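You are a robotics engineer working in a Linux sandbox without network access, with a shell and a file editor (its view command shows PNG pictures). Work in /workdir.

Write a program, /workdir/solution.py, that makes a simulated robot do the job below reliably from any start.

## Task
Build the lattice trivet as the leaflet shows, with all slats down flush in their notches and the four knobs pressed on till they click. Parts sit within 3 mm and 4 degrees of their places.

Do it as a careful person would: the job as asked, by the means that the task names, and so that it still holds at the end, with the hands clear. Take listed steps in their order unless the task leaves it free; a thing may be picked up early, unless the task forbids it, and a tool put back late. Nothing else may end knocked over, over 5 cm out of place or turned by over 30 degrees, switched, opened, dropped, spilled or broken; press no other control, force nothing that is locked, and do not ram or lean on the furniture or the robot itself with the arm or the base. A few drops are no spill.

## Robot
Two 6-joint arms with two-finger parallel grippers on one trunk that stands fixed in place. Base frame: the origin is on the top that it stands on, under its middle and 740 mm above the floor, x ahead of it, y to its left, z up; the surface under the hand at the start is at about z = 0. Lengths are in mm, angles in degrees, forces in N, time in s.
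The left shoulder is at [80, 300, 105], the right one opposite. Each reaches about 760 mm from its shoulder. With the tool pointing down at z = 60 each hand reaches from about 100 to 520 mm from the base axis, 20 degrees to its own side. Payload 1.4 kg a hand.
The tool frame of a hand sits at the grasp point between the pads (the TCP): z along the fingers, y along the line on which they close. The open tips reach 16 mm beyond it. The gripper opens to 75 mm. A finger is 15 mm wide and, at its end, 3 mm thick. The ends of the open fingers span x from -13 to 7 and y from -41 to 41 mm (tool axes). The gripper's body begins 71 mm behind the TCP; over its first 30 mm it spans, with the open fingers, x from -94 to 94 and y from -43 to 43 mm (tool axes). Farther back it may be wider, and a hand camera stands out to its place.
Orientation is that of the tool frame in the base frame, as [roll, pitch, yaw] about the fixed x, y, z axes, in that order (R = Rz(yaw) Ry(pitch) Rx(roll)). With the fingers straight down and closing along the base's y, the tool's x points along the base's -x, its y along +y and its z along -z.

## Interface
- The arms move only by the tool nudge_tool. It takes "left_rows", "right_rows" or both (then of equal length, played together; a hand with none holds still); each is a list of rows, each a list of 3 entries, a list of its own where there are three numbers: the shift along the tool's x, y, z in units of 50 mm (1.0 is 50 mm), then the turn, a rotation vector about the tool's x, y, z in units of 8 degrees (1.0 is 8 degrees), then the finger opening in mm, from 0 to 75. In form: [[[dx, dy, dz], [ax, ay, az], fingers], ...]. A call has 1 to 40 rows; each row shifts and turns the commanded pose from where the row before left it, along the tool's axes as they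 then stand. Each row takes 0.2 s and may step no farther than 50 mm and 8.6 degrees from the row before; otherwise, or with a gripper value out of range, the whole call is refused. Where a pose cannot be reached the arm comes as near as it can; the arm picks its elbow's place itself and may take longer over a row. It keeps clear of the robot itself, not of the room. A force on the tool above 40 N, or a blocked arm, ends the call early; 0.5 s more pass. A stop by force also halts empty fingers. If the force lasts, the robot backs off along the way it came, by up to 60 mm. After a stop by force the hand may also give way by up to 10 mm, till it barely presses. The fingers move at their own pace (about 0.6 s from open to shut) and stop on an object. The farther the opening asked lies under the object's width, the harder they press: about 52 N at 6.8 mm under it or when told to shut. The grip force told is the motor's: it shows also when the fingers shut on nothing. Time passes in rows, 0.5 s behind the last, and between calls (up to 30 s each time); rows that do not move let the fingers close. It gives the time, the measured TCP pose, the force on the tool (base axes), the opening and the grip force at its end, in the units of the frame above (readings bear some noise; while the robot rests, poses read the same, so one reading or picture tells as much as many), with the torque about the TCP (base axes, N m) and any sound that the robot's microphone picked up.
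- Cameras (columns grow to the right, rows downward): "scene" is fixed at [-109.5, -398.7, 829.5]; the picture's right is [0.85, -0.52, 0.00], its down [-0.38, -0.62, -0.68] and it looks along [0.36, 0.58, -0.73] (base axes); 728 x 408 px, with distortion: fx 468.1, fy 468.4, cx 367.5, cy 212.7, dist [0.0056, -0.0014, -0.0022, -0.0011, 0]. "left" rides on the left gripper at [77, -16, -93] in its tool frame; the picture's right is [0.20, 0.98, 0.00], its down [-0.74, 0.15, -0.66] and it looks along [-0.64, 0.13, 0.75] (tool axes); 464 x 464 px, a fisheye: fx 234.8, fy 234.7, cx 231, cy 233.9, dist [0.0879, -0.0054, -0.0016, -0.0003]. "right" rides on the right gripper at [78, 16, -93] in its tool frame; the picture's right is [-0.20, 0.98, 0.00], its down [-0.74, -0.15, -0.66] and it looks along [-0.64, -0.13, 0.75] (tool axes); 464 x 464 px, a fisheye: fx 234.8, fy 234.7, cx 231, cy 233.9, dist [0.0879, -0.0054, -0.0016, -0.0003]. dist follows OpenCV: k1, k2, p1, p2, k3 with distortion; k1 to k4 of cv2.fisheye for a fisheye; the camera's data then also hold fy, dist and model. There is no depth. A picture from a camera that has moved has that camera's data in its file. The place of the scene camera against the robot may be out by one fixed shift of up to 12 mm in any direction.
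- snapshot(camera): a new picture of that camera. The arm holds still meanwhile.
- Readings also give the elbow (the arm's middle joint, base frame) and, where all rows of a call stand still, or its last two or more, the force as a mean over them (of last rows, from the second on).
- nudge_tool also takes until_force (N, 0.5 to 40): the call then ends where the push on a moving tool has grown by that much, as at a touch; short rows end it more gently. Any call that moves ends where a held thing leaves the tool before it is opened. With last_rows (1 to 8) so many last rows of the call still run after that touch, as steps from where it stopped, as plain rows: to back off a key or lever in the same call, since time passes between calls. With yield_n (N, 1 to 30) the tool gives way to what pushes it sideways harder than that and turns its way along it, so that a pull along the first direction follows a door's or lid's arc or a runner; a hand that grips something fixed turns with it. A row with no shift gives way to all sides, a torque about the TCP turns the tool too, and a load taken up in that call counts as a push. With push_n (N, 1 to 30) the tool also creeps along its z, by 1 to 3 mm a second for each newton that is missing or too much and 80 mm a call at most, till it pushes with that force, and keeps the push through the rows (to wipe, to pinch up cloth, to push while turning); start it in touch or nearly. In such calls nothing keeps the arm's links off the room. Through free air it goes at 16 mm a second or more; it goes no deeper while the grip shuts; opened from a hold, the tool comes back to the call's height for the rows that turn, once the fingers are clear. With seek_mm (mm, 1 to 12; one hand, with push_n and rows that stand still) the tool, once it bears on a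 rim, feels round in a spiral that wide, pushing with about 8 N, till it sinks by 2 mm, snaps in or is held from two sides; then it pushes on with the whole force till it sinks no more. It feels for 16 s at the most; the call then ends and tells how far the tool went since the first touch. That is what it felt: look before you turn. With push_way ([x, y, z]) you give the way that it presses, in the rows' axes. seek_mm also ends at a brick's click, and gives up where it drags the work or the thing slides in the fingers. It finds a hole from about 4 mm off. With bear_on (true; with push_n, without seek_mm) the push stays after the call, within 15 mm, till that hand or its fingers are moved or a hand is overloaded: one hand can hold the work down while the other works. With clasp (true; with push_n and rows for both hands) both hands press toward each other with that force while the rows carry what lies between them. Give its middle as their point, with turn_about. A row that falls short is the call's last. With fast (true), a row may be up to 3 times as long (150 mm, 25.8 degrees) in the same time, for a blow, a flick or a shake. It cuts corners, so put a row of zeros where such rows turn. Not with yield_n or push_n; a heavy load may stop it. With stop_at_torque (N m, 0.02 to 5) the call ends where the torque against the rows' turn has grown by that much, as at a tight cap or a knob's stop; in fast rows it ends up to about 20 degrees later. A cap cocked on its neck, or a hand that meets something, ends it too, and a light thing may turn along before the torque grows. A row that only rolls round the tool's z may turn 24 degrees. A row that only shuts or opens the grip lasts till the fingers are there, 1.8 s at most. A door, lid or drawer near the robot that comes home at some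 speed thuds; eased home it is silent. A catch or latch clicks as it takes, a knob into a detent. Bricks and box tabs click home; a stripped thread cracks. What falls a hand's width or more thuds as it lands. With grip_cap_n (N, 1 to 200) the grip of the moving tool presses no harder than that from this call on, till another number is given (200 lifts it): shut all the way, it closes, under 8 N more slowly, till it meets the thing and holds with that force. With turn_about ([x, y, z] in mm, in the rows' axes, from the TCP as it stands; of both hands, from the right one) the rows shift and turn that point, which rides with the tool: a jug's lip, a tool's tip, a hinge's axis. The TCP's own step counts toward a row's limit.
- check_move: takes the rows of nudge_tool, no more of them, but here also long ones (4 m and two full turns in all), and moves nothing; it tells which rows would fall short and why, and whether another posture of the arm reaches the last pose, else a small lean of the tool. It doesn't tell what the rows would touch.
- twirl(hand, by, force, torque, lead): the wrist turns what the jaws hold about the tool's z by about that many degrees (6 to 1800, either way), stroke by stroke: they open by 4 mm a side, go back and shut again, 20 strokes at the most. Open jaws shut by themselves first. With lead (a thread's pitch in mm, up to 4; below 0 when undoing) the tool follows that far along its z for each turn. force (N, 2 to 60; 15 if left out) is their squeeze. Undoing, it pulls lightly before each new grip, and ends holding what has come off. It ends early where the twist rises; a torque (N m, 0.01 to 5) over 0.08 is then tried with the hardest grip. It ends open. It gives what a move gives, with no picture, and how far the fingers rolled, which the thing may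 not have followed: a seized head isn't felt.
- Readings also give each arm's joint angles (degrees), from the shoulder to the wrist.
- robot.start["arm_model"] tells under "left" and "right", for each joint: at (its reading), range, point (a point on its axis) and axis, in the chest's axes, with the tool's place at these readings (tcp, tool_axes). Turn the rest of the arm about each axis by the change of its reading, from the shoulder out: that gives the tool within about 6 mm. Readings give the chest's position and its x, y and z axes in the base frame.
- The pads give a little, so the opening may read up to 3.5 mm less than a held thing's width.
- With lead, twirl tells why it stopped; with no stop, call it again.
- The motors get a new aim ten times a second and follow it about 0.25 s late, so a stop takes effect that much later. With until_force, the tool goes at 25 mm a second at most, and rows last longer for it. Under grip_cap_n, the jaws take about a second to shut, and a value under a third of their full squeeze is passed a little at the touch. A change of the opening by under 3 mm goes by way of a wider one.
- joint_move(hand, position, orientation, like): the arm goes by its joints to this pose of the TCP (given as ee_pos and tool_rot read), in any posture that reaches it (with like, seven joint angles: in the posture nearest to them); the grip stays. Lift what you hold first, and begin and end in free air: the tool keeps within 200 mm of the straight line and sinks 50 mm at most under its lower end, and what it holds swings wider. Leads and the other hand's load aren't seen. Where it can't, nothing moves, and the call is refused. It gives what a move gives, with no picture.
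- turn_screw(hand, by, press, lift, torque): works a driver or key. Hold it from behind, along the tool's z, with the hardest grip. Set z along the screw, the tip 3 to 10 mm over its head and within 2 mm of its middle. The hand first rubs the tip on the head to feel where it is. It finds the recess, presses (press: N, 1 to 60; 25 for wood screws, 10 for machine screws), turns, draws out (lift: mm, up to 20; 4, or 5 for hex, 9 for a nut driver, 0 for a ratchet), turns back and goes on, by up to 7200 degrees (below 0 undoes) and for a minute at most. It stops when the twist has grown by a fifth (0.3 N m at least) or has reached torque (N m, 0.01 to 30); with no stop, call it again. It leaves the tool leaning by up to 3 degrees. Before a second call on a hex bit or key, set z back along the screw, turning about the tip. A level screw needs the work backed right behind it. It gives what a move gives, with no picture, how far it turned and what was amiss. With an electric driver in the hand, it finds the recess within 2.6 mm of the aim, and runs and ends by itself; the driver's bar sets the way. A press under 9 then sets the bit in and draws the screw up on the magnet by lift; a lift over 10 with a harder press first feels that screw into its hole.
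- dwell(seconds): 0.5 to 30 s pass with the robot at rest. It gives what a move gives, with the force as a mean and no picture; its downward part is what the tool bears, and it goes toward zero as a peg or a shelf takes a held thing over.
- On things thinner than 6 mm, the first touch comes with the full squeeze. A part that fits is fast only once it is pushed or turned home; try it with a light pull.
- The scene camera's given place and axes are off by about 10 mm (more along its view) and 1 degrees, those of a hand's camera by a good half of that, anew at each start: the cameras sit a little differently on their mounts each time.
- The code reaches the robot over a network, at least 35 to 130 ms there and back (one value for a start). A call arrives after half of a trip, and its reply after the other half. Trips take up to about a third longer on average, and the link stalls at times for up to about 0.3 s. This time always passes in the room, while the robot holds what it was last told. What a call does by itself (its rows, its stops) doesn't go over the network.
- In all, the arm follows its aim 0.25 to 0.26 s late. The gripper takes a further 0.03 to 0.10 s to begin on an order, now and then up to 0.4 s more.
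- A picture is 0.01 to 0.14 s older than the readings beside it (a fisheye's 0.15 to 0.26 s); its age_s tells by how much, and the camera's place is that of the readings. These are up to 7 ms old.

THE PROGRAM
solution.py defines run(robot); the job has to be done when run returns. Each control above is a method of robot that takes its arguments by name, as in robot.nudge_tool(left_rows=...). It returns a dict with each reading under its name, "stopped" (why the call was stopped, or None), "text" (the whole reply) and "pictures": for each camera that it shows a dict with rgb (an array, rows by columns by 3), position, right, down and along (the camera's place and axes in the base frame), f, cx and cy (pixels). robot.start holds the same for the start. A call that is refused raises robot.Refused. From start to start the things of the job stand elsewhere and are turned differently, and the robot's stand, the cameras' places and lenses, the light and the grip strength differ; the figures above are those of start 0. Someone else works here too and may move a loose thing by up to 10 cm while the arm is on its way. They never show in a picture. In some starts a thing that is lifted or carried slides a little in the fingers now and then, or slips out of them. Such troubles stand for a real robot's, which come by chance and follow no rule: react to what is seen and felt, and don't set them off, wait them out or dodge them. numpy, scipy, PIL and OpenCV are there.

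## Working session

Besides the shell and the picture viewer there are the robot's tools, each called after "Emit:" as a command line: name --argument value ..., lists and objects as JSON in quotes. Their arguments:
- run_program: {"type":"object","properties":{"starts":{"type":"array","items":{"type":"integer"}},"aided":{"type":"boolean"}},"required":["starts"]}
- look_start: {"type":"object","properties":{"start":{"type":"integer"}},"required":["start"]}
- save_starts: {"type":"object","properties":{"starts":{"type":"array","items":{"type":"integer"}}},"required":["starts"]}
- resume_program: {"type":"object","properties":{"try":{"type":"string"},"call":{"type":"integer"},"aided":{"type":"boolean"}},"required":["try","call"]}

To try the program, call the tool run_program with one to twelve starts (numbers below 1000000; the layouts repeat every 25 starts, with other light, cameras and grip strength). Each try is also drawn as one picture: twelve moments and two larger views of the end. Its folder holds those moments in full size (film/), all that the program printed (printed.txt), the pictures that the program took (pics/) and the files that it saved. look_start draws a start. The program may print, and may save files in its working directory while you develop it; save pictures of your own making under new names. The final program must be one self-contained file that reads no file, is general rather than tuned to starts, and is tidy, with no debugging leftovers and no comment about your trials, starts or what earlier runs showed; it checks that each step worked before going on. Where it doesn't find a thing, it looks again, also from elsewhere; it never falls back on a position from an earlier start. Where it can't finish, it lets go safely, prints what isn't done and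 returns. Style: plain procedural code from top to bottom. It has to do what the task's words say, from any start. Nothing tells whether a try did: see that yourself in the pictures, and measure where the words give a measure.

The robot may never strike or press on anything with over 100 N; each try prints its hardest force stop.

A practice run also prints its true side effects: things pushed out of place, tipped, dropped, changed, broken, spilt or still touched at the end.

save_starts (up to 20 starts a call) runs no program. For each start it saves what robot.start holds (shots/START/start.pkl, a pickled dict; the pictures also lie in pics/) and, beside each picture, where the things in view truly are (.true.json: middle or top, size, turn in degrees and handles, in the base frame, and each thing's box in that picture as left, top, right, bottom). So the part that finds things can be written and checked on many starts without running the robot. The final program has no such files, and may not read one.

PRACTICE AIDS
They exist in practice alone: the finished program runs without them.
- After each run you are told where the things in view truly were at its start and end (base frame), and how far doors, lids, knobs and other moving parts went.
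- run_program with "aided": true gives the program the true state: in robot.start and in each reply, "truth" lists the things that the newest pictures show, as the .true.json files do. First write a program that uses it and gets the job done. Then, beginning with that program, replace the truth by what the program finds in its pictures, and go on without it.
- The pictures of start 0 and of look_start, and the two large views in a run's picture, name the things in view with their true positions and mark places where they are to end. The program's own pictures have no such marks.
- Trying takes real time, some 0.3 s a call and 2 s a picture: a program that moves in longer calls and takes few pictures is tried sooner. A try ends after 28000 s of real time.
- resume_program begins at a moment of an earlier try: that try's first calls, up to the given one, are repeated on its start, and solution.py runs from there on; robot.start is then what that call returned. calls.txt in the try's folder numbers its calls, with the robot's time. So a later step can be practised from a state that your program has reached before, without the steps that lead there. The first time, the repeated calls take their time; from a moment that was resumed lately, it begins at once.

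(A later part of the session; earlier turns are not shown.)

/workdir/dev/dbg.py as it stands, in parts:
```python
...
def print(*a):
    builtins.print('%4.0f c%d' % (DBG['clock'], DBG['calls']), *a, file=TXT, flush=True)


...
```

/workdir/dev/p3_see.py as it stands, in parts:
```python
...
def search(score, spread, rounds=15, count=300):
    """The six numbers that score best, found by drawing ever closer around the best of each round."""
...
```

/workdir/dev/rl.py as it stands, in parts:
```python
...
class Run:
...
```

```bash
cd /workdir; cat dev/p1_geom.py; cat dev/dbg.py; cat dev/ed.py; cat dev/lg.sh; ls /tmp/t6*.py
```

```text
"""Builds the lattice trivet: four long slats, three pale and two red short slats, four corner knobs.

Lengths are in mm and angles in degrees. A pose is a 4 x 4 matrix; most helpers also take stacks of them.
A slat's own x runs along it, and the origin of every part lies under its middle.
"""
from contextlib import suppress
from functools import cache
from itertools import islice, pairwise, permutations

import cv2
import numpy as np
from numpy.linalg import inv, norm
from scipy.optimize import least_squares
from scipy.spatial import KDTree
from scipy.spatial.transform import Rotation

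FRAME_LENGTH, FRAME_WIDTH, RAIL_WIDTH, RAIL_HEIGHT = 250, 200, 18, 28
SLAT_WIDTH, SLAT_HEIGHT, NOTCH_WIDTH, CHAMFER = 12, 20, 12.8, 1.2
SEAT_HEIGHT, PIN_HEIGHT, KNOB_HEIGHT = 8, 8, 22
KNOB_AXES, KNOB_MIDDLE = np.array([10.7, 10.7, 13.1]), np.array([0., 0, 9])
LONG_SLOTS = np.array([-54., -18, 18, 54])
SHORT_SLOTS = np.array([-76., -38, 0, 38, 76])
PINS = np.array([[114., 91], [114, -91], [-114, -91], [-114, 91]])
END_RAIL, SIDE_RAIL = (FRAME_LENGTH - RAIL_WIDTH) / 2, (FRAME_WIDTH - RAIL_WIDTH) / 2
LENGTH = {'long': 250, 'pale': 200, 'red': 200, 'knob': 22}
COUNT = {'long': 4, 'pale': 3, 'red': 2, 'knob': 4}
LEAFLET_WIDTH, LEAFLET_HEIGHT, LEAFLET_LEAN = 420, 297, 27


class Trouble(Exception):
    """A step did not work out."""


class Lost(Trouble):
    """A thing is not where it was seen last."""


# ---------------------------------------------------------------- poses

def pose(shift=(0, 0, 0), turn=(0, 0, 0)):
    """The pose with this place and this rotation vector."""
    shift, turn = np.asarray(shift, float), np.asarray(turn, float)
    T = np.zeros(np.broadcast_shapes(shift.shape, turn.shape)[:-1] + (4, 4))
    matrices = Rotation.from_rotvec(np.radians(turn.reshape(-1, 3))).as_matrix()
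    T[..., :3, :3] = matrices.reshape(turn.shape[:-1] + (3, 3))
    T[..., :3, 3] = shift
    T[..., 3, 3] = 1
    return T


def pose_of_axes(position, axes):
    return pose(position, np.degrees(Rotation.from_matrix(np.transpose(axes)).as_rotvec()))


def level(x, y, yaw, z=0):
    return pose([x, y, z], [0, 0, yaw])


def yaw_of(T):
    return np.degrees(np.arctan2(T[..., 1, 0], T[..., 0, 0]))


def wrap(angle, period=360):
    return (angle + period / 2) % period - period / 2


def apply(T, points):
    return np.asarray(points, float) @ np.swapaxes(T[..., :3, :3], -1, -2) + T[..., None, :3, 3]


def gap(A, B=np.eye(4)):
    """The shift and the rotation vector that lead from pose B to pose A."""
    turn = A[..., :3, :3] @ np.swapaxes(B[..., :3, :3], -1, -2)
    vector = Rotation.from_matrix(turn.reshape(-1, 3, 3)).as_rotvec().reshape(turn.shape[:-1])
    return np.concatenate([A[..., :3, 3] - B[..., :3, 3], np.degrees(vector)], -1)


def grid(*axes):
    return np.stack(np.meshgrid(*axes, indexing='ij'), -1).reshape(-1, len(axes)).astype(float)


DOWN = pose(turn=[0, 180, 0])
HALF_TURN = pose(turn=[0, 0, 180])




# ================================================================ practice only
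import pickle, traceback, time, copy, builtins
np.set_printoptions(precision=2, suppress=True, linewidth=200)
LOG, DBG = [], {'clock': 0, 'n': 0, 'calls': 0, 'cell': None, 'pics': 0}
TXT = open('log.txt', 'w')


def print(*a):
    builtins.print('%4.0f c%d' % (DBG['clock'], DBG['calls']), *a, file=TXT, flush=True)


def note(tag, **kw):
    LOG.append((tag, copy.deepcopy(kw)))


def save_log():
    pickle.dump(LOG, open('log.pkl', 'wb'))


def slim(view):
    return {k: view[k] for k in ('pose', 'dist', 'model', 'f', 'fy', 'cx', 'cy', 'opening', 'id', 'read q') if k in view}


def state(cell):
    return {k: ({a: b for a, b in v.items() if a != 'robot'} if k in ('left', 'right') else v) for k, v in cell.items() if k not in ('map', 'weight')}


class Spy:
    def __init__(self, robot):
        self.robot, self.start, self.Refused = robot, robot.start, robot.Refused

    def __getattr__(self, name):
        def call(**kw):
            DBG['calls'] += 1
            if DBG['clock'] > DBG.get('limit', 1500): raise RuntimeError('time is up')
            r = getattr(self.robot, name)(**kw)
            DBG['clock'] = r.get('clock', DBG['clock'])
            DBG['last'] = r
            if name == 'snapshot':
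                p = r['pictures'][kw['camera']]
                p['id'] = DBG['pics'] = DBG['calls']
                cv2.imwrite('v%04d.png' % p['id'], p['rgb'][..., ::-1])
                if r.get('truth'): note('truth', id=p['id'], things=r['truth'])
            if name == 'check_move' and 'short' in r['text'] and not DBG.get('quiet'): print('   check:', r['text'][-200:])
            keys = set(r) - DBG.setdefault('keys', set(self.start))
            if keys: print('   KEYS', {k: str(r[k])[:80] for k in keys}); DBG['keys'] |= keys
            if r.get('stopped'): print('   STOP', r['stopped'])
            extra = [l for l in r['text'].split('\n') if any(w in l.lower() for w in ('sound', 'click', 'thud', 'heard', 'short', 'left the', 'seek', 'sank', 'slip', 'microphone'))]
            if extra and name != 'check_move': print('   TEXT', extra)
            return r
        return call


def traced(name, after):
    f = globals().get(name)
    if f is None: return

    def g(*a, **k):
        t = time.process_time()
        try:
            r = f(*a, **k)
        except Trouble as e:
            print(name, 'TROUBLE', e)
            raise
        DBG['cpu'] = time.process_time() - t
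        after(r, *a, **k)
        return r
    globals()[name] = g


def place_text(T):
    return '(%.0f,%.0f,%.0f)' % (*T[:2, 3], yaw_of(T))


def grip_text(g):
    return 'x%d/l%d' % (round((g @ [-2.5, 0, 9, 1])[0]), round(gap(inv(DOWN) @ g)[4]))


def _follow(r, arm, path, free=True):
    print('   move', len(path), 'z%.0f' % tool_pose(arm, arm['goal'])[2, 3], 'miss', gap(arm['pose'], tool_pose(arm, arm['goal'])), 'F', r[arm['name'] + '_contact_force'], 'w', arm['width'])
    note('move', id=DBG['calls'], arm=arm['name'], path=np.array(path), q=arm['q'], lag=arm['lag'], free=free)


def _fit(r, view, outline, T, spread, reaches=None):
    if 'id' in view:
        pts = outline(inv(r[0])[:3, 3])[0]
        note('fit', view=slim(view), T0=T, T=r[0], hits=r[1], share=r[2], pts=pts.astype(np.float16))
        print('      fit v%d n%d hits %d share %.2f' % (view['id'], len(pts), r[1], r[2]), gap(inv(T) @ r[0]))


def _state(r, cell, *a, **k):
    DBG['cell'] = cell
    note('state', id=DBG['calls'], cell=state(cell), map=(cell['map'] * 255).astype(np.uint8) if DBG.get('maps') else None)


def _list(r, cell):
    DBG['cell'] = cell
    print('   parts', ' '.join('%s%s%.2f' % (p['kind'][0], place_text(p['pose']), p.get('match', 0)) for p in cell['parts']), 'cpu %.1f' % DBG['cpu'])
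    im = (cell['map'] @ np.array([[60, 90, 60], [255, 255, 255], [0, 255, 255], [0, 128, 255], [255, 0, 0], [0, 0, 255]], np.float32)).astype(np.uint8)
    for p in cell['parts']:
        a, b = [tuple(int(v) for v in np.round((x[:2] - MAP[0, 0, :2]) / CELL)[::-1]) for x in apply(p['pose'], [[-LENGTH[p['kind']] / 2, 0, 0], [LENGTH[p['kind']] / 2, 0, 0]])]
        cv2.line(im, a, b, (255, 0, 255), 1)
    cv2.imwrite('m%04d.png' % DBG['calls'], im[::-1, ::-1])


traced('follow', _follow)
traced('fit_outline', _fit)
traced('list_parts', _list)
traced('survey', lambda r, cell, arm: (print('KNOWN', arm['name'], arm['errors'], 'cam', gap(arm['camera'], arm['given camera']), 'frame', place_text(cell['frame']), 'leaflet', place_text(cell['leaflet']), 'cpu %.1f' % DBG['cpu']), _state(r, cell)))
traced('plan_fetch', lambda p, cell, kind, place: print('PLAN', kind, p['arm']['name'], place_text(p['pose']), grip_text(p['grip']), 'cost %.0f' % p['cost'], p['final'], 'cpu %.1f' % DBG['cpu']))
traced('take', lambda *a: None)
traced('feel_table', lambda r, arm, T, grip: print('  TABLE %.1f' % r[2, 3], 'at', place_text(r)))
traced('press_knob', lambda r, cell, place, target: print('  PRESSED', cell['left']['clicked']))
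traced('pick_up', lambda r, cell, plan, T: (print('TAKEN', plan['part']['kind'], plan['arm']['width'], gap(plan['arm']['load']['pose'], inv(plan['grip']))), _state(r, cell)))
traced('colour_share', lambda r, view, kind, T: print('      colour', kind, '%.2f seen %.2f' % r))
traced('see_both', lambda r, cell, place, *a, **k: (print('  MISS', r[1], 'frame', place_text(cell['frame']), 'load', gap(inv(cell['left']['load']['pose']), DOWN)), _state(r, cell)))
traced('see_placed', lambda r, cell, view, kind, place: (print('PLACED', kind, r and r[1]), _state(r, cell)))
traced('offset_from', lambda r, arm, target: print('  HEIGHT', r))
traced('right_load', lambda r, arm: print('  HANGS', gap(inv(arm['load']['pose']), DOWN)))
traced('hand_over', lambda r, cell, giver: print('HANDED to', r['name'], r['width']))
traced('plan_hand_over', lambda r, cell, giver: print('MEET', r[0][:3, 3], r[0][:3, 2], r[1][:3, 3], r[1][:3, 2]))
traced('measure', lambda r, view, kind, T, doubt, rolls: print('  SEEN', kind, r and (r['roll'], place_text(r['pose']), round(r['pose'][2, 3], 1)), list(rolls)))
traced('set_fingers', lambda r, arm, opening: print('   fingers', arm['name'], arm['width']))
traced('see_load', lambda r, view: print('   LOAD', gap(inv(view['arm']['load']['pose']), DOWN)))
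traced('put_down', lambda r, cell, arm, place: print('PUT'))
traced('build', lambda r, cell, kind, place: (print('BUILT' if r else 'FAILED', kind), _state(r, cell), save_log()))
traced('travel', lambda *a, **k: None)
traced('review', lambda r, cell: print('REVIEWED', len(cell['built'])))
_run = run


def run(robot):
    note('start', s=robot.start)
    try:
        (main if 'main' in globals() else _run)(Spy(robot))
    except Exception:
        print(traceback.format_exc())
    finally:
        print('END cpu %.0f' % time.process_time())
        save_log()
def sub(f,*pairs):
    p='/workdir/dev/'+f; s=open(p).read()
    for a,b in pairs:
        assert s.count(a)>=1,(f,a); s=s.replace(a,b)
    open(p,'w').write(s)
def between(f,a,b,new):
    p='/workdir/dev/'+f; s=open(p).read(); i=s.index(a); j=s.index(b,i) if b else len(s)
    open(p,'w').write(s[:i]+new+s[j:])
#!/bin/bash
# lg.sh RUN from to [pattern to drop] : log lines
awk -v a=$2 -v b=$3 '{c=substr($2,2)+0; if (c>=a && c<=b) print}' runs/$1/log.txt | grep -v "${4:-   move\|fit v}" | cut -c1-${W:-200}
/tmp/t60.py
/tmp/t61.py
/tmp/t62.py
/tmp/t63.py
/tmp/t64.py
/tmp/t65.py
/tmp/t66.py
```

```bash
cd /workdir; cat /tmp/t65.py; python3 /tmp/t65.py 2>&1 | tail -60; python3 /tmp/t66.py 027 | tail -14
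```

```text
import glob,re,numpy as np
np.set_printoptions(precision=1,suppress=True,linewidth=200)
def vec(l,key): return np.array(re.search(key+r' \[([^\]]*)\]',l).group(1).split(),float)
tot={}
for f in sorted(glob.glob('runs/02[017]_*/log.txt')):
    L=[l for l in open(f).read().split('\n') if re.search(r'MISS|HEIGHT|TAKEN|BUILT',l)]
    kind=None; out=[]; n=0
    for i,l in enumerate(L[:-2]):
        if 'TAKEN' in l: kind=l.split()[3]
        if 'BUILT' in l: n+=1
        if 'HEIGHT' in l and 'MISS' in L[i-1] and kind!='knob' and vec(L[i-1],'MISS')[2]>20:
            b=vec(L[i-1],'MISS'); h=vec(l,'HEIGHT'); t=tot.setdefault(kind,[0,0,[]]); t[0]+=1
            if h[2]>16.5:
                t[1]+=1; a=vec(L[i+1],'MISS') if 'MISS' in L[i+1] else np.zeros(6)
                out.append('%d:y%.1f>%.1f(r%.1f) w%.1f z%.0f'%(n,b[1],a[1],h[1],a[5],a[2]))
    if out: print(f.split('/')[1][:3]+f.split('/')[1][9:],' | '.join(out))
print({k:v[:2] for k,v in tot.items()})
02028 4:y0.4>-0.5(r-0.4) w-0.3 z18
02032 2:y-0.5>-1.7(r-1.0) w-0.1 z20 | 8:y0.8>2.7(r2.1) w0.2 z17
02033 1:y0.0>-1.3(r-1.0) w0.5 z17 | 1:y0.3>-1.9(r-1.4) w-0.1 z20
02037 2:y0.3>-1.5(r-1.6) w-0.1 z20
02042 0:y0.7>2.1(r1.7) w0.1 z20 | 2:y0.1>0.7(r0.2) w-0.2 z20 | 2:y0.4>1.2(r0.8) w-0.1 z20 | 2:y0.2>0.7(r0.5) w-0.0 z20 | 2:y0.6>0.9(r0.2) w-0.4 z20 | 2:y-0.2>-0.1(r0.9) w0.3 z20 | 2:y-0.0>-0.4(r0.5) w0.1 z20 | 2:y0.1>-1.2(r-0.4) w0.1 z20 | 2:y-0.1>-1.1(r-0.1) w-0.0 z20 | 2:y-0.3>-1.2(r-1.3) w0.1 z20 | 2:y0.2>-0.2(r-0.1) w0.1 z20 | 2:y0.3>-0.4(r-0.1) w0.1 z20 | 2:y-0.1>-0.7(r-0.3) w-0.1 z20 | 2:y-0.3>0.2(r-0.0) w0.1 z20 | 2:y-0.0>0.6(r0.3) w0.3 z20 | 2:y-0.2>0.7(r0.2) w0.2 z20 | 2:y0.2>0.9(r0.8) w-0.0 z20 | 2:y-0.3>-1.1(r-0.5) w0.1 z20 | 2:y-0.4>-1.1(r-0.3) w0.1 z20 | 2:y0.5>-0.6(r0.1) w0.0 z20 | 2:y-0.3>-0.5(r0.6) w-0.2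 z20 | 2:y-0.8>-0.9(r-0.3) w0.1 z20 | 2:y-0.0>-0.6(r-0.1) w0.1 z20 | 2:y0.5>-0.8(r-0.5) w0.1 z20 | 2:y0.2>-1.0(r-0.4) w0.1 z20 | 2:y-0.4>-0.9(r-0.4) w0.2 z17 | 2:y-0.5>-2.1(r-1.1) w0.1 z20 | 2:y-0.0>-1.2(r-0.5) w0.1 z20
02043 7:y0.7>1.2(r1.5) w-0.3 z18
02044 1:y-0.4>-2.4(r-1.8) w-0.2 z20
021101 2:y-0.9>0.6(r0.8) w-0.6 z18 | 7:y-0.1>-2.5(r-1.4) w-0.1 z17
021102 3:y-0.1>1.7(r1.7) w-0.2 z20
021104 0:y-0.1>1.8(r1.8) w0.0 z20 | 7:y-0.6>-1.4(r-1.0) w-0.2 z18 | 7:y0.3>-0.3(r-1.0) w0.5 z18
021106 1:y-0.1>-2.4(r-2.2) w-0.1 z20 | 2:y-0.3>-2.1(r-1.6) w0.1 z20 | 3:y0.0>-1.7(r-1.4) w-0.1 z20
021113 1:y0.7>-1.2(r-1.2) w0.2 z17 | 1:y0.2>0.2(r0.2) w0.1 z19 | 1:y0.1>0.0(r-0.3) w0.2 z19
021115 0:y0.5>1.0(r1.7) w-0.2 z20
021120 1:y-0.4>0.9(r0.8) w0.0 z18 | 2:y0.3>2.0(r2.2) w-0.3 z18
021122 0:y0.4>0.5(r0.1) w0.3 z19 | 0:y0.2>1.0(r1.2) w0.2 z19
021135 7:y0.5>1.1(r0.9) w0.4 z15
0271000 3:y0.0>1.7(r1.3) w-0.2 z20
0271004 0:y0.1>-0.1(r-0.6) w0.4 z18
027312 3:y-0.1>-1.8(r-1.1) w-0.0 z20
027316 0:y0.4>0.4(r0.3) w0.1 z20 | 0:y-0.2>0.4(r0.3) w0.2 z18 | 0:y-0.1>0.4(r-0.1) w0.2 z18 | 1:y0.4>0.4(r0.4) w0.2 z18
027320 0:y0.5>0.0(r-0.0) w0.4 z18 | 0:y0.7>0.8(r0.7) w0.0 z18 | 0:y-0.1>0.5(r0.0) w0.1 z19 | 1:y-0.2>0.6(r0.6) w0.1 z18 | 1:y0.3>1.7(r1.6) w-0.2 z20 | 1:y0.7>2.1(r1.6) w0.1 z20 | 2:y0.4>0.4(r-0.1) w0.1 z19 | 2:y-0.2>0.3(r-0.4) w0.2 z19 | 2:y0.2>0.5(r0.2) w0.1 z19
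027323 2:y-0.7>-2.8(r-2.8) w0.1 z19 | 2:y0.5>-1.9(r-2.1) w0.1 z19 | 2:y-0.2>-2.1(r-1.5) w-0.2 z19 | 2:y0.3>-1.5(r-1.5) w0.1 z19
027324 0:y0.2>1.7(r1.4) w-0.1 z20 | 1:y0.4>-0.8(r-1.2) w0.3 z20 | 1:y0.5>-1.7(r-1.8) w-0.1 z17 | 1:y-0.4>-2.4(r-2.3) w0.1 z17 | 1:y-0.2>-2.3(r-2.4) w0.1 z17 | 2:y-0.1>-1.4(r-1.6) w-0.0 z18 | 2:y-0.1>-5.1(r-5.0) w0.1 z20 | 2:y0.2>-5.3(r-5.2) w0.0 z20 | 2:y-0.4>-3.8(r-3.6) w-0.1 z20
{'long': [278, 76], 'pale': [105, 1], 'red': [84, 6]}
1000 0.4>-0.7 # 0.4>-0.5 # -0.0>-0.1 # 0.5>0.4 #
1004 -0.4>-0.8 # -0.5>-1.9 -0.2>-1.1 # 0.4>-1.0 # -0.2>-2.0 0.1>-0.1 #
312 -0.2>-0.4 # 0.1>-0.2 # 0.2>-0.2 # -0.0>-1.3 -0.2>0.2 #
313 0.2>-1.7 -0.4>-0.1 # 0.3>-0.8 # 0.3>-0.0 # 0.1>-0.5 #
314 -0.1>-0.5 # -0.4>-0.4 # -0.4>-1.6 -0.4>-0.7 # -0.0>-0.7 #
316 -0.1>-2.2 0.0>-1.9 0.2>-1.8 -0.1>-1.7 -0.2>-2.1 -0.5>-2.6 0.1>-1.6 0.5>-1.4 0.1>-0.9 # 0.1>-1.8 0.4>-1.1 0.4>-0.5 # -0.4>-1.8 0.4>-0.7 # 0.4>-1.2 -0.2>-1.4 -0.1>-0.6 #
317 -0.1>0.0 # -0.2>-0.2 # -0.5>-0.6 # 0.3>0.2 #
319 0.2>-0.1 # 0.2>-0.2 # -0.1>-0.1 # 0.1>0.1 #
320 0.0>-1.4 -0.1>-0.0 # -0.3>-1.6 -0.1>-1.4 0.1>-1.2 -0.0>-0.3 # -0.3>-1.9 -0.6>-1.4 0.1>0.1 # 0.4>-1.0 #
322 -0.1>0.1 # 0.5>0.5 # 0.4>0.4 # -0.5>-0.6 #
323 -0.3>-0.5 # 0.4>-0.1 # -0.0>0.0 # -0.0>-0.5 #
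324 -0.1>-0.3 # -0.3>0.5 # -0.3>-0.3 # -0.0>-0.2 #
```

```bash
cd /workdir; for d in runs/027_start*; do echo $d $(grep -c BUILT $d/log.txt) $(grep -h REVIEWED $d/log.txt); grep -h "part: \|STOP\|Error" $d/log.txt | cut -c1-120; done
```

```text
runs/027_start1000 13 948 c467 REVIEWED 13
 413 c192    STOP stopped in row 11 (left hand): the held thing left the tool; the commanded pose is now the measured on
 414 c193 pale part: the move was cut short: stopped in row 11 (left hand): the held thing left the tool; the commanded 
runs/027_start1004 13 1095 c571 REVIEWED 13
runs/027_start312 13 842 c417 REVIEWED 13
runs/027_start313 13 907 c468 REVIEWED 13
runs/027_start314 13 922 c456 REVIEWED 13
 422 c203 pale part: the pale part has gone
runs/027_start316 13 1498 c826 REVIEWED 13
runs/027_start317 13 841 c420 REVIEWED 13
runs/027_start319 12 897 c616 REVIEWED 12
 299 c143 pale part: the pale part has gone
 511 c259    STOP stopped in row 9 (left hand): the held thing left the tool; the commanded pose is now the measured one
 512 c260 red part: the move was cut short: stopped in row 9 (left hand): the held thing left the tool; the commanded po
 870 c457 knob part: there is no free way
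 870 c474 knob part: there is no free way
 870 c491 knob part: there is no free way
 870 c508 knob part: there is no free way
 870 c525 knob part: there is no free way
 870 c542 knob part: there is no free way
 870 c559 knob part: there is no free way
 870 c576 knob part: there is no free way
 870 c593 knob part: there is no free way
 870 c610 knob part: there is no free way
runs/027_start320 13 1653 c840 REVIEWED 13
 217 c104 long part: the long slat does not go into its notches
 716 c369 long part: the long part has gone
 719 c371 long part: no long part is in sight and within reach
 762 c396 long part: no long part is in sight and within reach
1093 c563 red part: the part cannot reach its place as it is held
1410 c724 knob part: the knob does not go onto its pin
runs/027_start322 13 803 c420 REVIEWED 13
runs/027_start323 13 883 c464 REVIEWED 13
 270 c139 long part: the long slat does not go into its notches
runs/027_start324 13 1272 c628 REVIEWED 13
 244 c118 long part: the long slat does not go into its notches
 430 c209 long part: the long slat does not go into its notches
 597 c292 pale part: the pale part has gone
1000 c499 knob part: the knob does not go onto its pin
```

```bash
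cd /workdir; W=190 dev/lg.sh 027_start320 70 135 "fit v\|LOAD\|colour\|parts" | head -90
```

```text
 149 c70    move 5 z91 miss [-1.29 -0.1  -5.11  0.45  0.52 -0.16] F [-1.9, 1.6, -1.9] w 11.5
 150 c72   MISS [-1.14  1.58 55.96  0.6  -0.35 -0.02] frame (386,163,46) load [-21.91  -0.23  22.64   0.44   0.81   0.01]
 154 c73    move 7 z55 miss [-0.34  0.15 -1.94  0.25  0.17  0.09] F [-1.3, 0.7, -0.7] w 11.1
 154 c74   MISS [ 0.57  1.37 22.79  0.47 -0.08  0.13] frame (386,162,45) load [-21.94  -0.11  22.74   0.3    0.75   0.07]
 159 c75    move 7 z55 miss [-0.02  0.07  0.53 -0.09 -0.09 -0.15] F [1.3, 0.5, 0.3] w 11.1
 159 c76   MISS [-0.34  0.26 25.84 -0.13 -0.42 -0.34] frame (387,162,46) load [-22.02  -0.18  23.05   0.3    1.25   0.15]
 163 c77    move 7 z55 miss [-0.68  0.04 -0.74 -0.01 -0.19  0.06] F [-1.2, 0.9, -1.0] w 11.1
 163 c78   MISS [ 0.33  0.47 24.16 -0.27 -0.42  0.1 ] frame (387,162,45) load [-22.31  -0.31  23.63   0.25   1.54   0.18]
 167 c79    move 5 z42 miss [ 0.5   0.49  6.27  0.04 -0.41  0.2 ] F [1.0, 0.5, 3.3] w 11.1
 167 c79   HEIGHT [ 0.8  -0.02 18.39]
 167 c80   MISS [ 1.15  0.03 18.24  0.09 -1.47  0.39] frame (387,162,46) load [-22.3   -0.29  24.     0.18   2.67  -0.07]
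 171 c81    move 5 z63 miss [-0.05  0.42 -1.94  0.19  0.36 -0.02] F [0.9, -1.0, -0.6] w 11.1
 171 c82   MISS [ 0.97  0.66 30.14  0.17 -1.61  0.3 ] frame (387,162,46) load [-22.41  -0.39  24.18   0.15   2.95  -0.05]
 175 c83    move 7 z56 miss [-0.12  1.55 -0.18  0.02 -0.12 -0.09] F [-1.3, 1.1, -0.4] w 11.1
 175 c84   MISS [ 1.43  0.67 25.05  0.07  0.04  0.03] frame (387,162,45) load [-22.17  -0.29  23.87   0.25   2.78  -0.03]
 179 c85    move 5 z43 miss [ 0.75  1.7   4.75  0.18 -0.2   0.03] F [-0.7, -0.6, 1.8] w 11.1
 179 c85   HEIGHT [ 1.83  0.67 16.86]
 179 c86   MISS [ 1.04  0.77 18.09  0.04 -1.57  0.02] frame (387,162,46) load [-21.45  -0.09  23.33   0.22   4.13  -0.12]
 182 c87    move 4 z62 miss [ 0.05  1.32 -3.    0.27  0.3  -0.03] F [-1.5, 0.5, 0.0] w 11.1
 182 c88   MISS [ 2.91  1.66 29.03  0.33 -2.17  0.06] frame (386,162,45) load [-21.54  -0.21  23.54   0.22   4.67  -0.07]
 187 c89    move 7 z56 miss [ 1.02 -0.5   1.04 -0.18 -0.15 -0.09] F [2.7, -1.6, 1.2] w 11.1
 187 c90   MISS [ 0.43 -1.02 26.27 -0.14 -0.02 -0.22] frame (387,162,46) load [-21.6   -0.16  23.57   0.1    4.77   0.  ]
 191 c91    move 7 z56 miss [ 0.52 -0.12 -0.92  0.26  0.1   0.24] F [0.9, 0.1, 1.4] w 11.1
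 191 c92   MISS [-0.1  -0.4  24.13  0.23 -0.17  0.14] frame (387,162,46) load [-21.6   -0.16  23.6    0.13   4.85   0.05]
 195 c93    move 5 z43 miss [ 0.95 -0.61  3.41 -0.28 -0.12  0.09] F [1.5, -0.7, 1.0] w 11.1
 195 c93   HEIGHT [ 0.17 -1.18 15.37]
 197 c94    move 6 z28 miss [ 0.85 -1.92 13.13 -1.41 -0.16  0.09] F [4.4, -0.6, 7.0] w 11.1
 197 c95   MISS [-0.72 -1.45  9.31 -1.09  3.37  0.2 ] frame (387,161,45) load [-22.11  -0.26  23.62   0.18   2.42   0.17]
 202 c96    move 9 z68 miss [-0.48  0.02 -3.9  -0.03  0.56  0.05] F [1.1, -0.3, -1.1] w 11.1
 202 c97   MISS [-0.6  -1.5  31.72 -0.83  3.54  0.2 ] frame (386,161,45) load [-22.11  -0.24  23.62   0.19   2.6    0.2 ]
 206 c98    move 7 z56 miss [ 0.18 -0.89 -0.58  0.03 -0.19 -0.17] F [-0.3, -0.7, -0.3] w 11.1
 206 c99   MISS [-1.88 -1.15 24.48 -0.01 -0.09 -0.29] frame (387,162,46) load [-22.18  -0.29  23.65   0.22   2.57   0.15]
 210 c100    move 7 z56 miss [-0.13 -0.29 -0.05 -0.1   0.06  0.01] F [-0.1, -0.7, -0.2] w 11.1
 210 c101   MISS [-0.05 -0.07 24.79  0.02  0.09 -0.05] frame (387,162,46) load [-22.22  -0.28  23.72   0.24   2.58   0.14]
 214 c102    move 5 z43 miss [-0.7  -0.62  5.12 -0.05  0.08 -0.15] F [1.8, -0.5, 3.9] w 11.1
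 214 c102   HEIGHT [-1.    0.02 17.08]
 214 c103   MISS [-0.86  0.54 18.52 -0.02 -1.24  0.15] frame (387,161,46) load [-21.46  -0.07  23.16   0.25   3.86  -0.11]
 217 c104    move 4 z61 miss [-0.34  0.82 -3.24  0.13  0.29 -0.12] F [1.8, -1.1, -0.7] w 11.1
 217 c104 long part: the long slat does not go into its notches
 220 c105    move 6 z91 miss [-0.54 -0.14 -3.91  0.26  0.43 -0.23] F [3.7, -0.8, 1.3] w 11.1
 224 c107    move 11 z91 miss [-1.33  0.41  0.48  0.35 -0.13 -0.13] F [-0.5, 0.5, 0.8] w 11.1
 230 c109    move 11 z33 miss [-0.37  0.49 -1.02  0.24  0.48  0.  ] F [0.4, 0.6, -0.3] w 11.1
 232 c110    move 5 z18 miss [-0.32  0.59  3.51  0.26  0.13  0.03] F [0.1, -0.5, 6.2] w 11.1
 235 c111    fingers left 28.2
 238 c112    move 8 z88 miss [-0.49  0.26 -0.64  0.31 -0.4  -0.04] F [-1.7, -0.5, -0.8] w 28.2
 238 c112 PUT
 238 c112 PLAN long left (260,290,58) x-19/l0 cost 1 True cpu 0.4
 242 c114    move 5 z90 miss [ 0.24 -0.26  0.08 -0.04 -0.18 -0.23] F [0.0, -0.9, 0.1] w 28.2
 242 c115   SEEN long (0, '(259,290,57)', np.float64(0.3)) [0]
 242 c115 PLAN long left (259,290,57) x-19/l0 cost -19 True cpu 0.3
 248 c116    move 6 z48 miss [-0.06 -0.41 -0.09 -0.06  0.2  -0.37] F [0.5, -0.2, -0.4] w 28.2
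 248 c117   SEEN long (0, '(259,289,57)', np.float64(-0.1)) [0]
 252 c118    move 7 z21 miss [-0.7   0.13 -0.37  0.02  0.17 -0.15] F [0.4, 0.5, 1.1] w 28.2
 253 c119    fingers left 11.0
 256 c120    move 8 z89 miss [-0.72  0.11 -0.98  0.06  0.   -0.05] F [-1.0, 0.2, -1.0] w 11.0
 256 c121   HANGS [-21.81   0.22  20.96  -0.32   0.14  -0.04]
 256 c121 TAKEN long 11.0 [-0.36 -0.09 -0.6  -0.32 -0.14 -0.04]
 265 c123    move 32 z89 miss [-0.91 -0.38  0.5  -0.5   0.27 -0.13] F [0.3, -0.3, -0.6] w 11.0
 266 c125   MISS [-0.45 -2.07 62.14  0.1  -0.43  0.1 ] frame (389,163,46) load [-21.63   0.19  20.62  -0.21   0.06  -0.24]
 270 c126    move 8 z52 miss [ 0.11 -1.81  2.2  -0.15 -0.11 -0.1 ] F [0.4, -0.4, 0.8] w 11.0
 270 c127   MISS [ 1.    1.21 27.15  0.1   0.02  0.02] frame (389,162,45) load [-21.52   0.22  20.39  -0.2   -0.01  -0.29]
 274 c128    move 7 z53 miss [-1.46 -0.63 -0.03 -0.27 -0.02  0.03] F [-2.6, 1.2, -0.6] w 11.0
 274 c129   MISS [ 0.48 -0.36 25.13  0.15 -0.18  0.13] frame (388,162,45) load [-21.56   0.22  20.44  -0.2    0.02  -0.29]
 277 c130    move 5 z39 miss [ 0.07  0.16  1.11 -0.17  0.1   0.13] F [1.9, 0.4, 0.0] w 11.0
 277 c130   HEIGHT [-0.09  0.01 13.18]
 280 c131    move 6 z24 miss [ 0.27 -0.43  3.67 -0.09 -0.11  0.03] F [-0.7, -0.3, 1.7] w 11.0
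 280 c132   MISS [-0.11 -0.1   0.57  0.04  0.08  0.1 ] frame (389,161,45) load [-21.56   0.22  20.44  -0.2    0.02  -0.29]
 282 c133    fingers left 28.2
 285 c134    move 8 z88 miss [ 0.6  -0.14 -4.48  0.38  0.54  0.02] F [0.7, 0.0, -0.4] w 28.2
```

```bash
cd /workdir; cat dev/x_one.py; cat dev/x_topple.py; cat dev/rl.py; cat dev/env.py; cat dev/p2_arm.py; ls runs/027_start320 | grep -v png; head -5 runs/027_start320/calls.txt
```

```text
def main(robot):
    cell = set_up(robot)
    for kind, place in JOBS[:2]:
        fetch(cell, kind, place)
        fit_part(cell, kind, place)
DBG['limit'] = 700


def main(robot):
    G = globals()
    cell = set_up(robot)
    arm = cell['left']
    survey(cell, arm)
    rg = np.random.default_rng(int(abs(arm['errors']).sum() * 1e4))
    kind = ['long', 'long', 'pale', 'red'][rg.integers(4)]
    roll = [90, 180, 270][rg.integers(3)]
    place = [p for k, p in JOBS if k == kind][0]
    print('STAGE', kind, roll)
    survey(cell, cell['right'])
    fetch(cell, kind, place)
    keep = {k: G[k] for k in ('holding', 'see_load', 'paint', 'plan_fetch')}
    spots = []
    G['holding'], G['see_load'] = lambda arm: bool(arm['load']) and 5 < arm['width'] < 23, lambda view: None
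    G['paint'] = lambda cell, kind, T, there: (spots.append(T), keep['paint'](cell, kind, T, there))
    arm['load']['roll'] = roll
    arm['load']['pose'] = arm['load']['pose'] @ pose([0, 0, 4 * (roll != 180)])
    put_down(cell, hand_over(cell, arm), place)
    G.update(keep)
    spot = spots[-1]
    cell['fallen'].add(kind)
    print('STAGED', place_text(spot))
    others = [p['pose'] for p in cell['parts'] if p['kind'] == kind and norm(p['pose'][:2, 3] - spot[:2, 3]) > 15]

    def only(cell, kind, place):
        for p in cell['parts']:
            if p['kind'] == kind and any(norm(p['pose'][:2, 3] - T[:2, 3]) < 20 for T in others):
                p['match'] = -5
        return keep['plan_fetch'](cell, kind, place)
    G['plan_fetch'] = only
    build(cell, kind, place)
    free_hands(cell, place)
    for arm in (cell['left'], cell['right']):
        withdraw(cell, arm)
# load a run's views
exec(open('dev/env.py').read())
class Run:
    def __init__(s,d):
        s.d='runs/'+d; s.LOG=pickle.load(open(s.d+'/log.pkl','rb'))
        s.states=[e for t,e in s.LOG if t=='state']; s.fits={}
        for t,e in s.LOG:
            if t=='fit': s.fits.setdefault(e['view']['id'],[]).append(e)
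    def cell(s,i):
        c=[e for e in s.states if e['id']<=i]; return (c[-1] if c else s.states[0])['cell']
    def view(s,i,name='left'):
        v=dict(s.fits[i][0]['view']); v['rgb']=cv2.imread(s.d+'/v%04d.png'%i)[...,::-1].copy(); v['arm']=a=s.cell(i)[v.get('name',name)]
        v['open']=open_pixels(v,a['camera'],v['opening']); v['classes'],v['bright']=colour_classes(v); return v
import sys,glob,json,pickle,time; sys.path.insert(0,'dev')
for f in sorted(glob.glob('dev/p[0-9]_*.py')): exec(compile(open(f).read(),f,'exec'),globals())
from mont import mont
np.set_printoptions(precision=2, suppress=True, linewidth=200)
def draw(view,uv,scale=2,col=(0,255,255),im=None):
    if im is None: im=cv2.resize(np.ascontiguousarray(view['rgb'][...,::-1]).astype(np.uint8),None,fx=scale,fy=scale,interpolation=cv2.INTER_CUBIC)
    for u,v in np.reshape(uv,(-1,2)):
        x,y=int(round((u+.5)*scale-.5)),int(round((v+.5)*scale-.5))
        if 0<=x<im.shape[1] and 0<=y<im.shape[0]: im[y,x]=col; im[y,min(x+1,im.shape[1]-1)]=col
    return im
def truth(n):
    th={}
    for k in (n%25,n%25+25):
        for f in glob.glob('shots/%d/pics/*.true.json'%k):
            for t in json.load(open(f))['things']: th[(t['name'],tuple(t['centre']))]=t
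    for d in glob.glob('runs/011_start*'):
        if int(d.split('start')[1])%25==n%25:
            for tag,e in pickle.load(open(d+'/log.pkl','rb'))[:9]:
                for t in (e.get('truth') or []): th[(t['name'],tuple(t['centre']))]=t
    return list(th.values())
# ---------------------------------------------------------------- arm model

JOINTS = [0, 1, 3, 4, 5, 6]
HOME = np.array([0., 0, 90, 0, 90, 0])
FOLDED = np.array([0., -30, 75, 80, 90, 0])
TIP = 16
FINGER_Z = np.array([16., 8, -4, -12, -25, -50])
FINGER_THICKNESS = np.array([2.5, 4.1, 6.1, 7.8, 13.2, 23.6])
FINGER_FRONT = 7
FINGER_BACK = np.array([-3.9, -11.4, -21, -26, -35, -55])
CAMERA_PLACE = {'left': [77, -16, -93], 'right': [77, 16, -93]}
BASE_PLATE = np.array([[-38, -100, 0], [38, 100, 20]])
HAND_BALLS = np.array([[88., -22, -109, 24], [72, -20, -110, 28], [0, 57, -49, 15], [0, -57, -49, 15], [4, 45, -2, 10], [4, -45, -2, 10]])
UPPER_ARM_BALLS = np.array([[-14., 0, -7, 49], [6, 0, 35, 28], [-3, 0, 56, 31], [-4, 0, 100, 28], [-4, 0, 135, 27], [-4, 0, 170, 30]])


def make_arm(robot, name):
    """The arm's model, restated for the posture HOME, in which all its axes lie along those of the base."""
    start = robot.start
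    model, chest = start['arm_model'][name], np.array(start['chest position'])
    given = {'home': np.array(model['at'])[JOINTS], 'point': np.array(model['point'])[JOINTS] + chest,
             'axis': np.array(model['axis'])[JOINTS], 'tool': pose_of_axes(model['tcp'] + chest, model['tool_axes'])}
    moves = links(given, HOME)
    points, tool = apply(moves, given['point'][:, None])[:, 0], tool_pose(given, HOME)
    points[:, 1] = tool[1, 3] = points[0, 1]
    points[5, 2] = points[3, 2]
    arm = {'robot': robot, 'name': name, 'home': HOME, 'range': np.array(model['range'])[JOINTS] + [.4, -.4], 'point': points,
           'axis': np.round(moves[:, :3, :3] @ given['axis'][..., None])[..., 0], 'tool': pose(tool[:3, 3], [0, 90, 0]),
           'errors': np.zeros(9), 'shift': np.zeros(3), 'lag': np.array([[.5, .7, .9, .7, .7, .7]] * 2),
           'known': False, 'tours': 0, 'opening': 75, 'load': None, 'clicked': False, 'sent to': [], 'unlucky': []}
    take_reading(arm, start)
    arm['aim'] = arm['read']
    arm['goal'] = arm['q']
    arm['camera'] = arm['given camera'] = inv(arm['read']) @ given_camera(start['pictures'][name])
    return arm


def given_camera(picture):
    return pose_of_axes(picture['position'], [picture['right'], picture['down'], picture['along']])


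def links(arm, q):
    """How each link has moved from the posture in which the model is given."""
    moves = pose(arm['point'], (q - arm['home'])[..., None] * arm['axis']) @ pose(-arm['point'])
    for i in range(1, 6):
        moves[..., i, :, :] = moves[..., i - 1, :, :] @ moves[..., i, :, :]
    return moves


def tool_pose(arm, q):
    return links(arm, q)[..., 5, :, :] @ arm['tool']


def jacobian(arm, q):
    """How the tool shifts and turns for a degree of each joint."""
    moves = links(arm, q)
    tcp = (moves[..., 5, :, :] @ arm['tool'])[..., None, :3, 3]
    axes = (moves[..., :3, :3] @ arm['axis'][..., None])[..., 0]
    points = apply(moves, arm['point'][:, None])[..., 0, :]
    return np.swapaxes(np.concatenate([np.radians(np.cross(axes, tcp - points)), axes], -1), -1, -2)


def bearing(arm, point):
    offset = point[..., :2] - arm['point'][0, :2]
    return np.degrees(np.arctan2(offset[..., 1], offset[..., 0]))


def distance(arm, point):
    return norm(point[..., :2] - arm['point'][0, :2], axis=-1)


def solve(arm, T):
    """The joint angles for tool pose T, and by how many degrees they keep off their ends (below 0: out of reach).

    Points in the arm's upright plane are complex numbers: outwards and upwards.
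    """
    foot, shoulder, elbow, bend = arm['point'][:4] @ [1, 0, 1j]
    upper, fore, hand = elbow - shoulder, bend - elbow, arm['point'][4, 0] - bend.real
    moved = T @ inv(arm['tool'])
    wrist = apply(moved, arm['point'][3:4] + [hand, 0, 0])[..., 0, :]
    azimuth = bearing(arm, wrist)
    M = (pose(turn=-azimuth[..., None] * [0, 0, 1]) @ moved)[..., :3, :3]
    pitch, yaw = np.arctan2(-M[..., 2, 0], M[..., 0, 0]), np.arcsin(M[..., 1, 0].clip(-1, 1))
    span = foot.real + distance(arm, wrist) + 1j * wrist[..., 2] - hand * np.exp(-1j * pitch) - shoulder
    fold = np.arccos(np.clip((abs(span) ** 2 - abs(upper) ** 2 - abs(fore) ** 2) / 2 / abs(upper * fore), -1, 1))
    fold = fold - np.angle(upper / fore)
    lift = np.angle((upper + fore * np.exp(-1j * fold)) / span)
    turns = [np.radians(azimuth), lift, fold, pitch - lift - fold, yaw, np.arctan2(-M[..., 1, 2], M[..., 1, 1])]
    q = HOME + wrap(np.degrees(np.stack(turns, -1))) * arm['axis'].sum(1)
    low, high = arm['range'].T + arm['errors'][:6]
    spare = np.minimum(q - low, high - q).min(-1)
    return q, np.minimum(spare, (abs(upper) + abs(fore) - abs(span)) / 2)


def own_room(arm, q):
    """How far the hand keeps off its own upper arm. The robot reckons that with the fingers wide open."""
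    moves, side = links(arm, q), [1, 1 if arm['name'] == 'left' else -1, 1]
    hand = apply(moves[..., 5, :, :] @ arm['tool'], HAND_BALLS[:, :3] * side)
    upper = apply(moves[..., 1, :, :], arm['point'][1] + UPPER_ARM_BALLS[:, :3])
    apart = norm(hand[..., None, :] - upper[..., None, :, :], axis=-1)
    return (apart - HAND_BALLS[:, 3:] - UPPER_ARM_BALLS[:, 3]).min((-1, -2))


def joint_errors(arm, q, errors=None):
    """True minus read joint angles: a fixed offset each, and sag that grows with the lever."""
    errors = arm['errors'] if errors is None else errors
    lever = jacobian(arm, q)[..., 2, :] / 5
    return errors[:6] + np.r_[0, errors[6:], 0, 0] * lever


def displace(arm, change):
    """Moves the arm's model as a whole by a level change of pose."""
    shift, turn = apply(change, arm['point'])[0] - arm['point'][0], yaw_of(change) * arm['axis'][0, 2]
    arm['point'], arm['shift'] = arm['point'] + shift, arm['shift'] + shift
    arm['tool'], arm['aim'] = pose(shift) @ arm['tool'], pose(shift) @ arm['aim']
    arm['errors'][0] += turn
    arm['goal'][0] += turn


def take_reading(arm, reply):
    name = arm['name']
    turn = Rotation.from_euler('xyz', reply[name + '_tool_rot'], degrees=True)
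    arm['read'] = pose(reply[name + '_ee_pos'] + arm['shift'], np.degrees(turn.as_rotvec()))
    arm['read q'] = solve(arm, arm['read'])[0]
    arm['q'] = arm['read q'] + joint_errors(arm, arm['read q'])
    arm['pose'] = tool_pose(arm, arm['q'])
    arm['width'] = reply[name + '_grip_width']
    listen(arm, reply)


def listen(arm, reply):
    arm['clicked'] |= any(sound in str(reply.get('heard')) for sound in ('snap', 'click'))


def motor_angles(arm, q):
    return (q - joint_errors(arm, q - joint_errors(arm, q))).clip(*arm['range'].T)


def polar_pose(arm, azimuth, radius, height, roll=0, lean=0):
    """A tool pose given from the arm's own axis; a lean points the fingers outwards."""
    azimuth, radius, height, roll, lean = np.broadcast_arrays(azimuth, radius, height, roll, lean)
    nil = 0 * azimuth
    return (pose(arm['point'][0] * [1, 1, 0], np.stack([nil, nil, azimuth], -1))
            @ pose(np.stack([radius, nil, height], -1), np.stack([nil, -lean, nil], -1))
            @ pose(turn=np.stack([nil, nil, roll], -1)) @ DOWN)


calls.txt
log.pkl
log.txt
printed.txt
solution.py
1 4.5 s nudge_tool
2 7.3 s nudge_tool
3 7.5 s check_move
4 11.3 s nudge_tool
5 11.5 s check_move
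```

```bash
cd /workdir; W=150 dev/lg.sh 027_start324 183 209 "fit v\|LOAD\|colour\|parts" | cut -c1-130 | head -40; cat > /tmp/t67.py <<'E'
import glob,re,numpy as np
def vec(l,key): return np.array(re.search(key+r' \[([^\]]*)\]',l).group(1).split(),float)
ok={'long':[], 'short':[]}; bad={'long':[], 'short':[]}
for f in sorted(glob.glob('runs/02[017]_*/log.txt')):
    if '020_start42' in f: continue
    L=[l for l in open(f).read().split('\n') if re.search(r'MISS|HEIGHT|TAKEN|BUILT',l)]
    kind=None
    for i,l in enumerate(L[:-2]):
        if 'TAKEN' in l: kind=l.split()[3]
        if 'HEIGHT' in l and 'MISS' in L[i-1] and kind!='knob' and vec(L[i-1],'MISS')[2]>20 and 'MISS' in L[i+1]:
            h=vec(l,'HEIGHT'); a=vec(L[i+1],'MISS'); k='long' if kind=='long' else 'short'
            top=a[2]+np.radians(125 if k=='long' else 100)*abs(a[4])
            (ok if top<15 else bad)[k].append(h[2])
for k in ok:
    b=np.arange(9,23)
    print(k,b); print(' ok ',np.histogram(ok[k],b)[0]); print(' bad',np.histogram(bad[k],b)[0])
E
python3 /tmp/t67.py
python3 - <<'E'
import os; os.chdir('/workdir')
exec(open('dev/rl.py').read())
R=Run('027_start324')
for t,e in R.LOG:
    if t=='move' and 186<=e['id']<=200: print(e['id'],'dq',e['path'][-1]-e['path'][0],'miss',e['q']-e['path'][-1],'lag',e['lag'].ravel())
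E
```

```text
 382 c183    move 7 z52 miss [-0.83 -0.78 -0.35  0.09  0.2   0.01] F [0.4, 0.4, 0.3] w 11.1
 382 c184   MISS [-1.24 -0.05 24.5   0.22  0.07  0.  ] frame (366,174,44) load [-25.73  -0.29  19.77   0.41 -13.12   0.48]
 386 c185    move 5 z40 miss [ 5.44 -1.27  7.07 -0.01 -1.26  0.11] F [1.9, -1.3, 5.3] w 11.1
 386 c185   HEIGHT [ 3.29 -4.96 19.47]
 386 c186   MISS [ 2.94 -5.08 19.98 -0.87 -1.08  0.1 ] frame (366,175,44) load [-25.66  -0.24  19.64   0.34 -13.07   0.43]
 389 c187    move 4 z58 miss [-3.7   2.01 -1.91  0.26  0.28  0.09] F [-2.8, 0.6, -0.9] w 11.1
 389 c188   MISS [ 1.49 -0.77 28.85 -0.5  -1.12  0.16] frame (367,175,45) load [-25.71  -0.28  19.67   0.39 -12.92   0.42]
 393 c189    move 7 z53 miss [-1.48  0.68  0.25 -0.02  0.17  0.15] F [2.1, -0.2, 0.5] w 11.1
 393 c190   MISS [ 0.09  1.43 25.57  0.1   0.13  0.24] frame (366,174,44) load [-25.68  -0.26  19.54   0.41 -12.86   0.42]
 397 c191    move 7 z52 miss [ 0.92 -0.27  1.05 -0.14 -0.25  0.05] F [0.1, 0.5, 0.3] w 11.1
 397 c192   MISS [ 0.01 -0.93 25.95 -0.39 -0.12  0.06] frame (366,175,44) load [-25.67  -0.27  19.56   0.45 -12.89   0.39]
 400 c193    move 7 z53 miss [-0.67  0.49 -0.6   0.05  0.2   0.09] F [-2.0, 0.4, -0.5] w 11.1
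 400 c194   MISS [-0.03  1.05 24.35  0.23  0.19  0.11] frame (366,175,44) load [-25.68  -0.26  19.62   0.4  -12.92   0.41]
 404 c195    move 7 z52 miss [-1.1   0.6   0.43  0.11  0.09 -0.12] F [-0.7, 0.2, -0.6] w 11.1
 404 c196   MISS [ 0.39  1.26 25.74  0.16 -0.09  0.01] frame (366,174,44) load [-25.66  -0.25  19.52   0.42 -12.85   0.39]
 408 c197    move 7 z52 miss [-0.16  0.03 -0.3   0.32  0.05  0.03] F [-1.2, 0.3, -1.6] w 11.1
 408 c198   MISS [-0.74  0.18 24.5   0.21 -0.12 -0.09] frame (366,175,44) load [-25.69  -0.26  19.59   0.43 -12.92   0.38]
 412 c199    move 5 z39 miss [ 5.97 -1.17  7.29  0.18 -1.34  0.14] F [0.8, -0.3, 4.5] w 11.1
 412 c199   HEIGHT [ 3.8  -5.21 19.79]
 412 c200   MISS [ 3.57 -5.34 19.85 -0.75 -0.88  0.  ] frame (366,175,45) load [-25.63  -0.21  19.68   0.34 -13.23   0.35]
 415 c201    move 4 z58 miss [-3.79  1.32 -1.59  0.33  0.35  0.01] F [-1.4, 2.0, -1.5] w 11.1
 415 c202   MISS [ 0.04 -0.68 28.81  0.35  0.8   0.87] frame (366,174,44) load [-24.15  -0.13  19.37  -0.25 -14.77  -0.22]
 419 c203    move 7 z52 miss [ 2.42 -0.67  2.15  0.01 -0.27 -0.1 ] F [1.7, -1.6, 0.8] w 11.1
 419 c204   MISS [ 2.06 -3.15 27.22 -0.64 -1.15 -0.59] frame (366,175,44) load [-24.99  -0.16  19.6    0.25 -13.85   0.17]
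 423 c205    move 7 z53 miss [ 0.11 -1.27 -1.19 -0.21  0.17  0.01] F [0.5, 1.5, -0.4] w 11.1
 423 c206   MISS [ 0.27 -0.36 23.61 -0.24 -0.05 -0.02] frame (366,174,44) load [-25.73  -0.36  20.13   0.39 -13.5    0.24]
 427 c207    move 5 z40 miss [ 3.81 -1.04  6.73 -0.23 -0.9   0.04] F [0.9, -0.8, 4.8] w 11.1
 427 c207   HEIGHT [ 2.16 -3.65 18.95]
 427 c208   MISS [ 2.61 -3.75 19.8  -0.72 -0.99 -0.09] frame (366,174,44) load [-25.7   -0.29  19.8    0.4  -13.11   0.32]
 430 c209    move 4 z58 miss [-3.12  1.91 -2.58  0.39  0.56  0.06] F [-1.3, 1.8, -1.7] w 11.1
 430 c209 long part: the long slat does not go into its notches
long [ 9 10 11 12 13 14 15 16 17 18 19 20 21 22]
 ok  [ 0 12 54 65 23  7  7  5  0  0  0  0  0]
 bad [ 0  0  0  2  1  5 11  9 14 11 20  0  0]
short [ 9 10 11 12 13 14 15 16 17 18 19 20 21 22]
 ok  [ 1 15 75 66 20  5  0  0  0  0  0  0  0]
 bad [0 0 0 0 0 0 0 3 2 2 0 0 0]
187 dq [ 0.06 -0.74 -2.39  2.29  0.4   0.11] miss [ 0.02 -0.45  0.96 -0.12  0.13  0.1 ] lag [0.61 0.99 0.19 0.23 0.76 0.75 0.42 1.67 0.05 0.73 0.71 0.66]
189 dq [ 0.45  1.58  1.26 -0.68  0.15  0.43] miss [-0.05 -0.22  0.19  0.2  -0.08  0.11] lag [0.62 1.06 0.12 0.23 0.79 0.71 0.42 1.67 0.05 0.8  0.71 0.66]
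191 dq [ 0.73  1.34  0.77 -0.72  0.66  0.68] miss [-0.04 -0.12 -0.1  -0.06 -0.02  0.02] lag [0.64 1.11 0.16 0.23 0.79 0.71 0.42 1.67 0.05 0.78 0.71 0.66]
193 dq [ 0.61  1.48  0.53 -0.55  0.66  0.59] miss [-0.05  0.05  0.08  0.08 -0.03  0.05] lag [0.66 1.09 0.13 0.23 0.81 0.69 0.42 1.67 0.05 0.81 0.71 0.66]
195 dq [ 0.71  1.35  0.71 -0.71  0.7   0.69] miss [ 0.02 -0.18  0.1   0.18  0.05 -0.1 ] lag [0.65 1.15 0.09 0.23 0.79 0.73 0.42 1.67 0.05 0.88 0.71 0.66]
197 dq [ 0.72  1.36  0.73 -0.71  0.61  0.64] miss [ 0.16  0.15 -0.11  0.17  0.28  0.17] lag [0.59 1.1  0.13 0.23 0.69 0.67 0.42 1.67 0.05 0.94 0.71 0.66]
199 dq [-0.06  0.73  1.57 -2.27  0.07  0.03] miss [ 0.14 -0.26 -1.43  0.59  0.74  0.23] lag [0.59 1.1  0.13 0.23 0.69 0.67 0.42 1.67 0.05 0.94 0.71 0.66]
```

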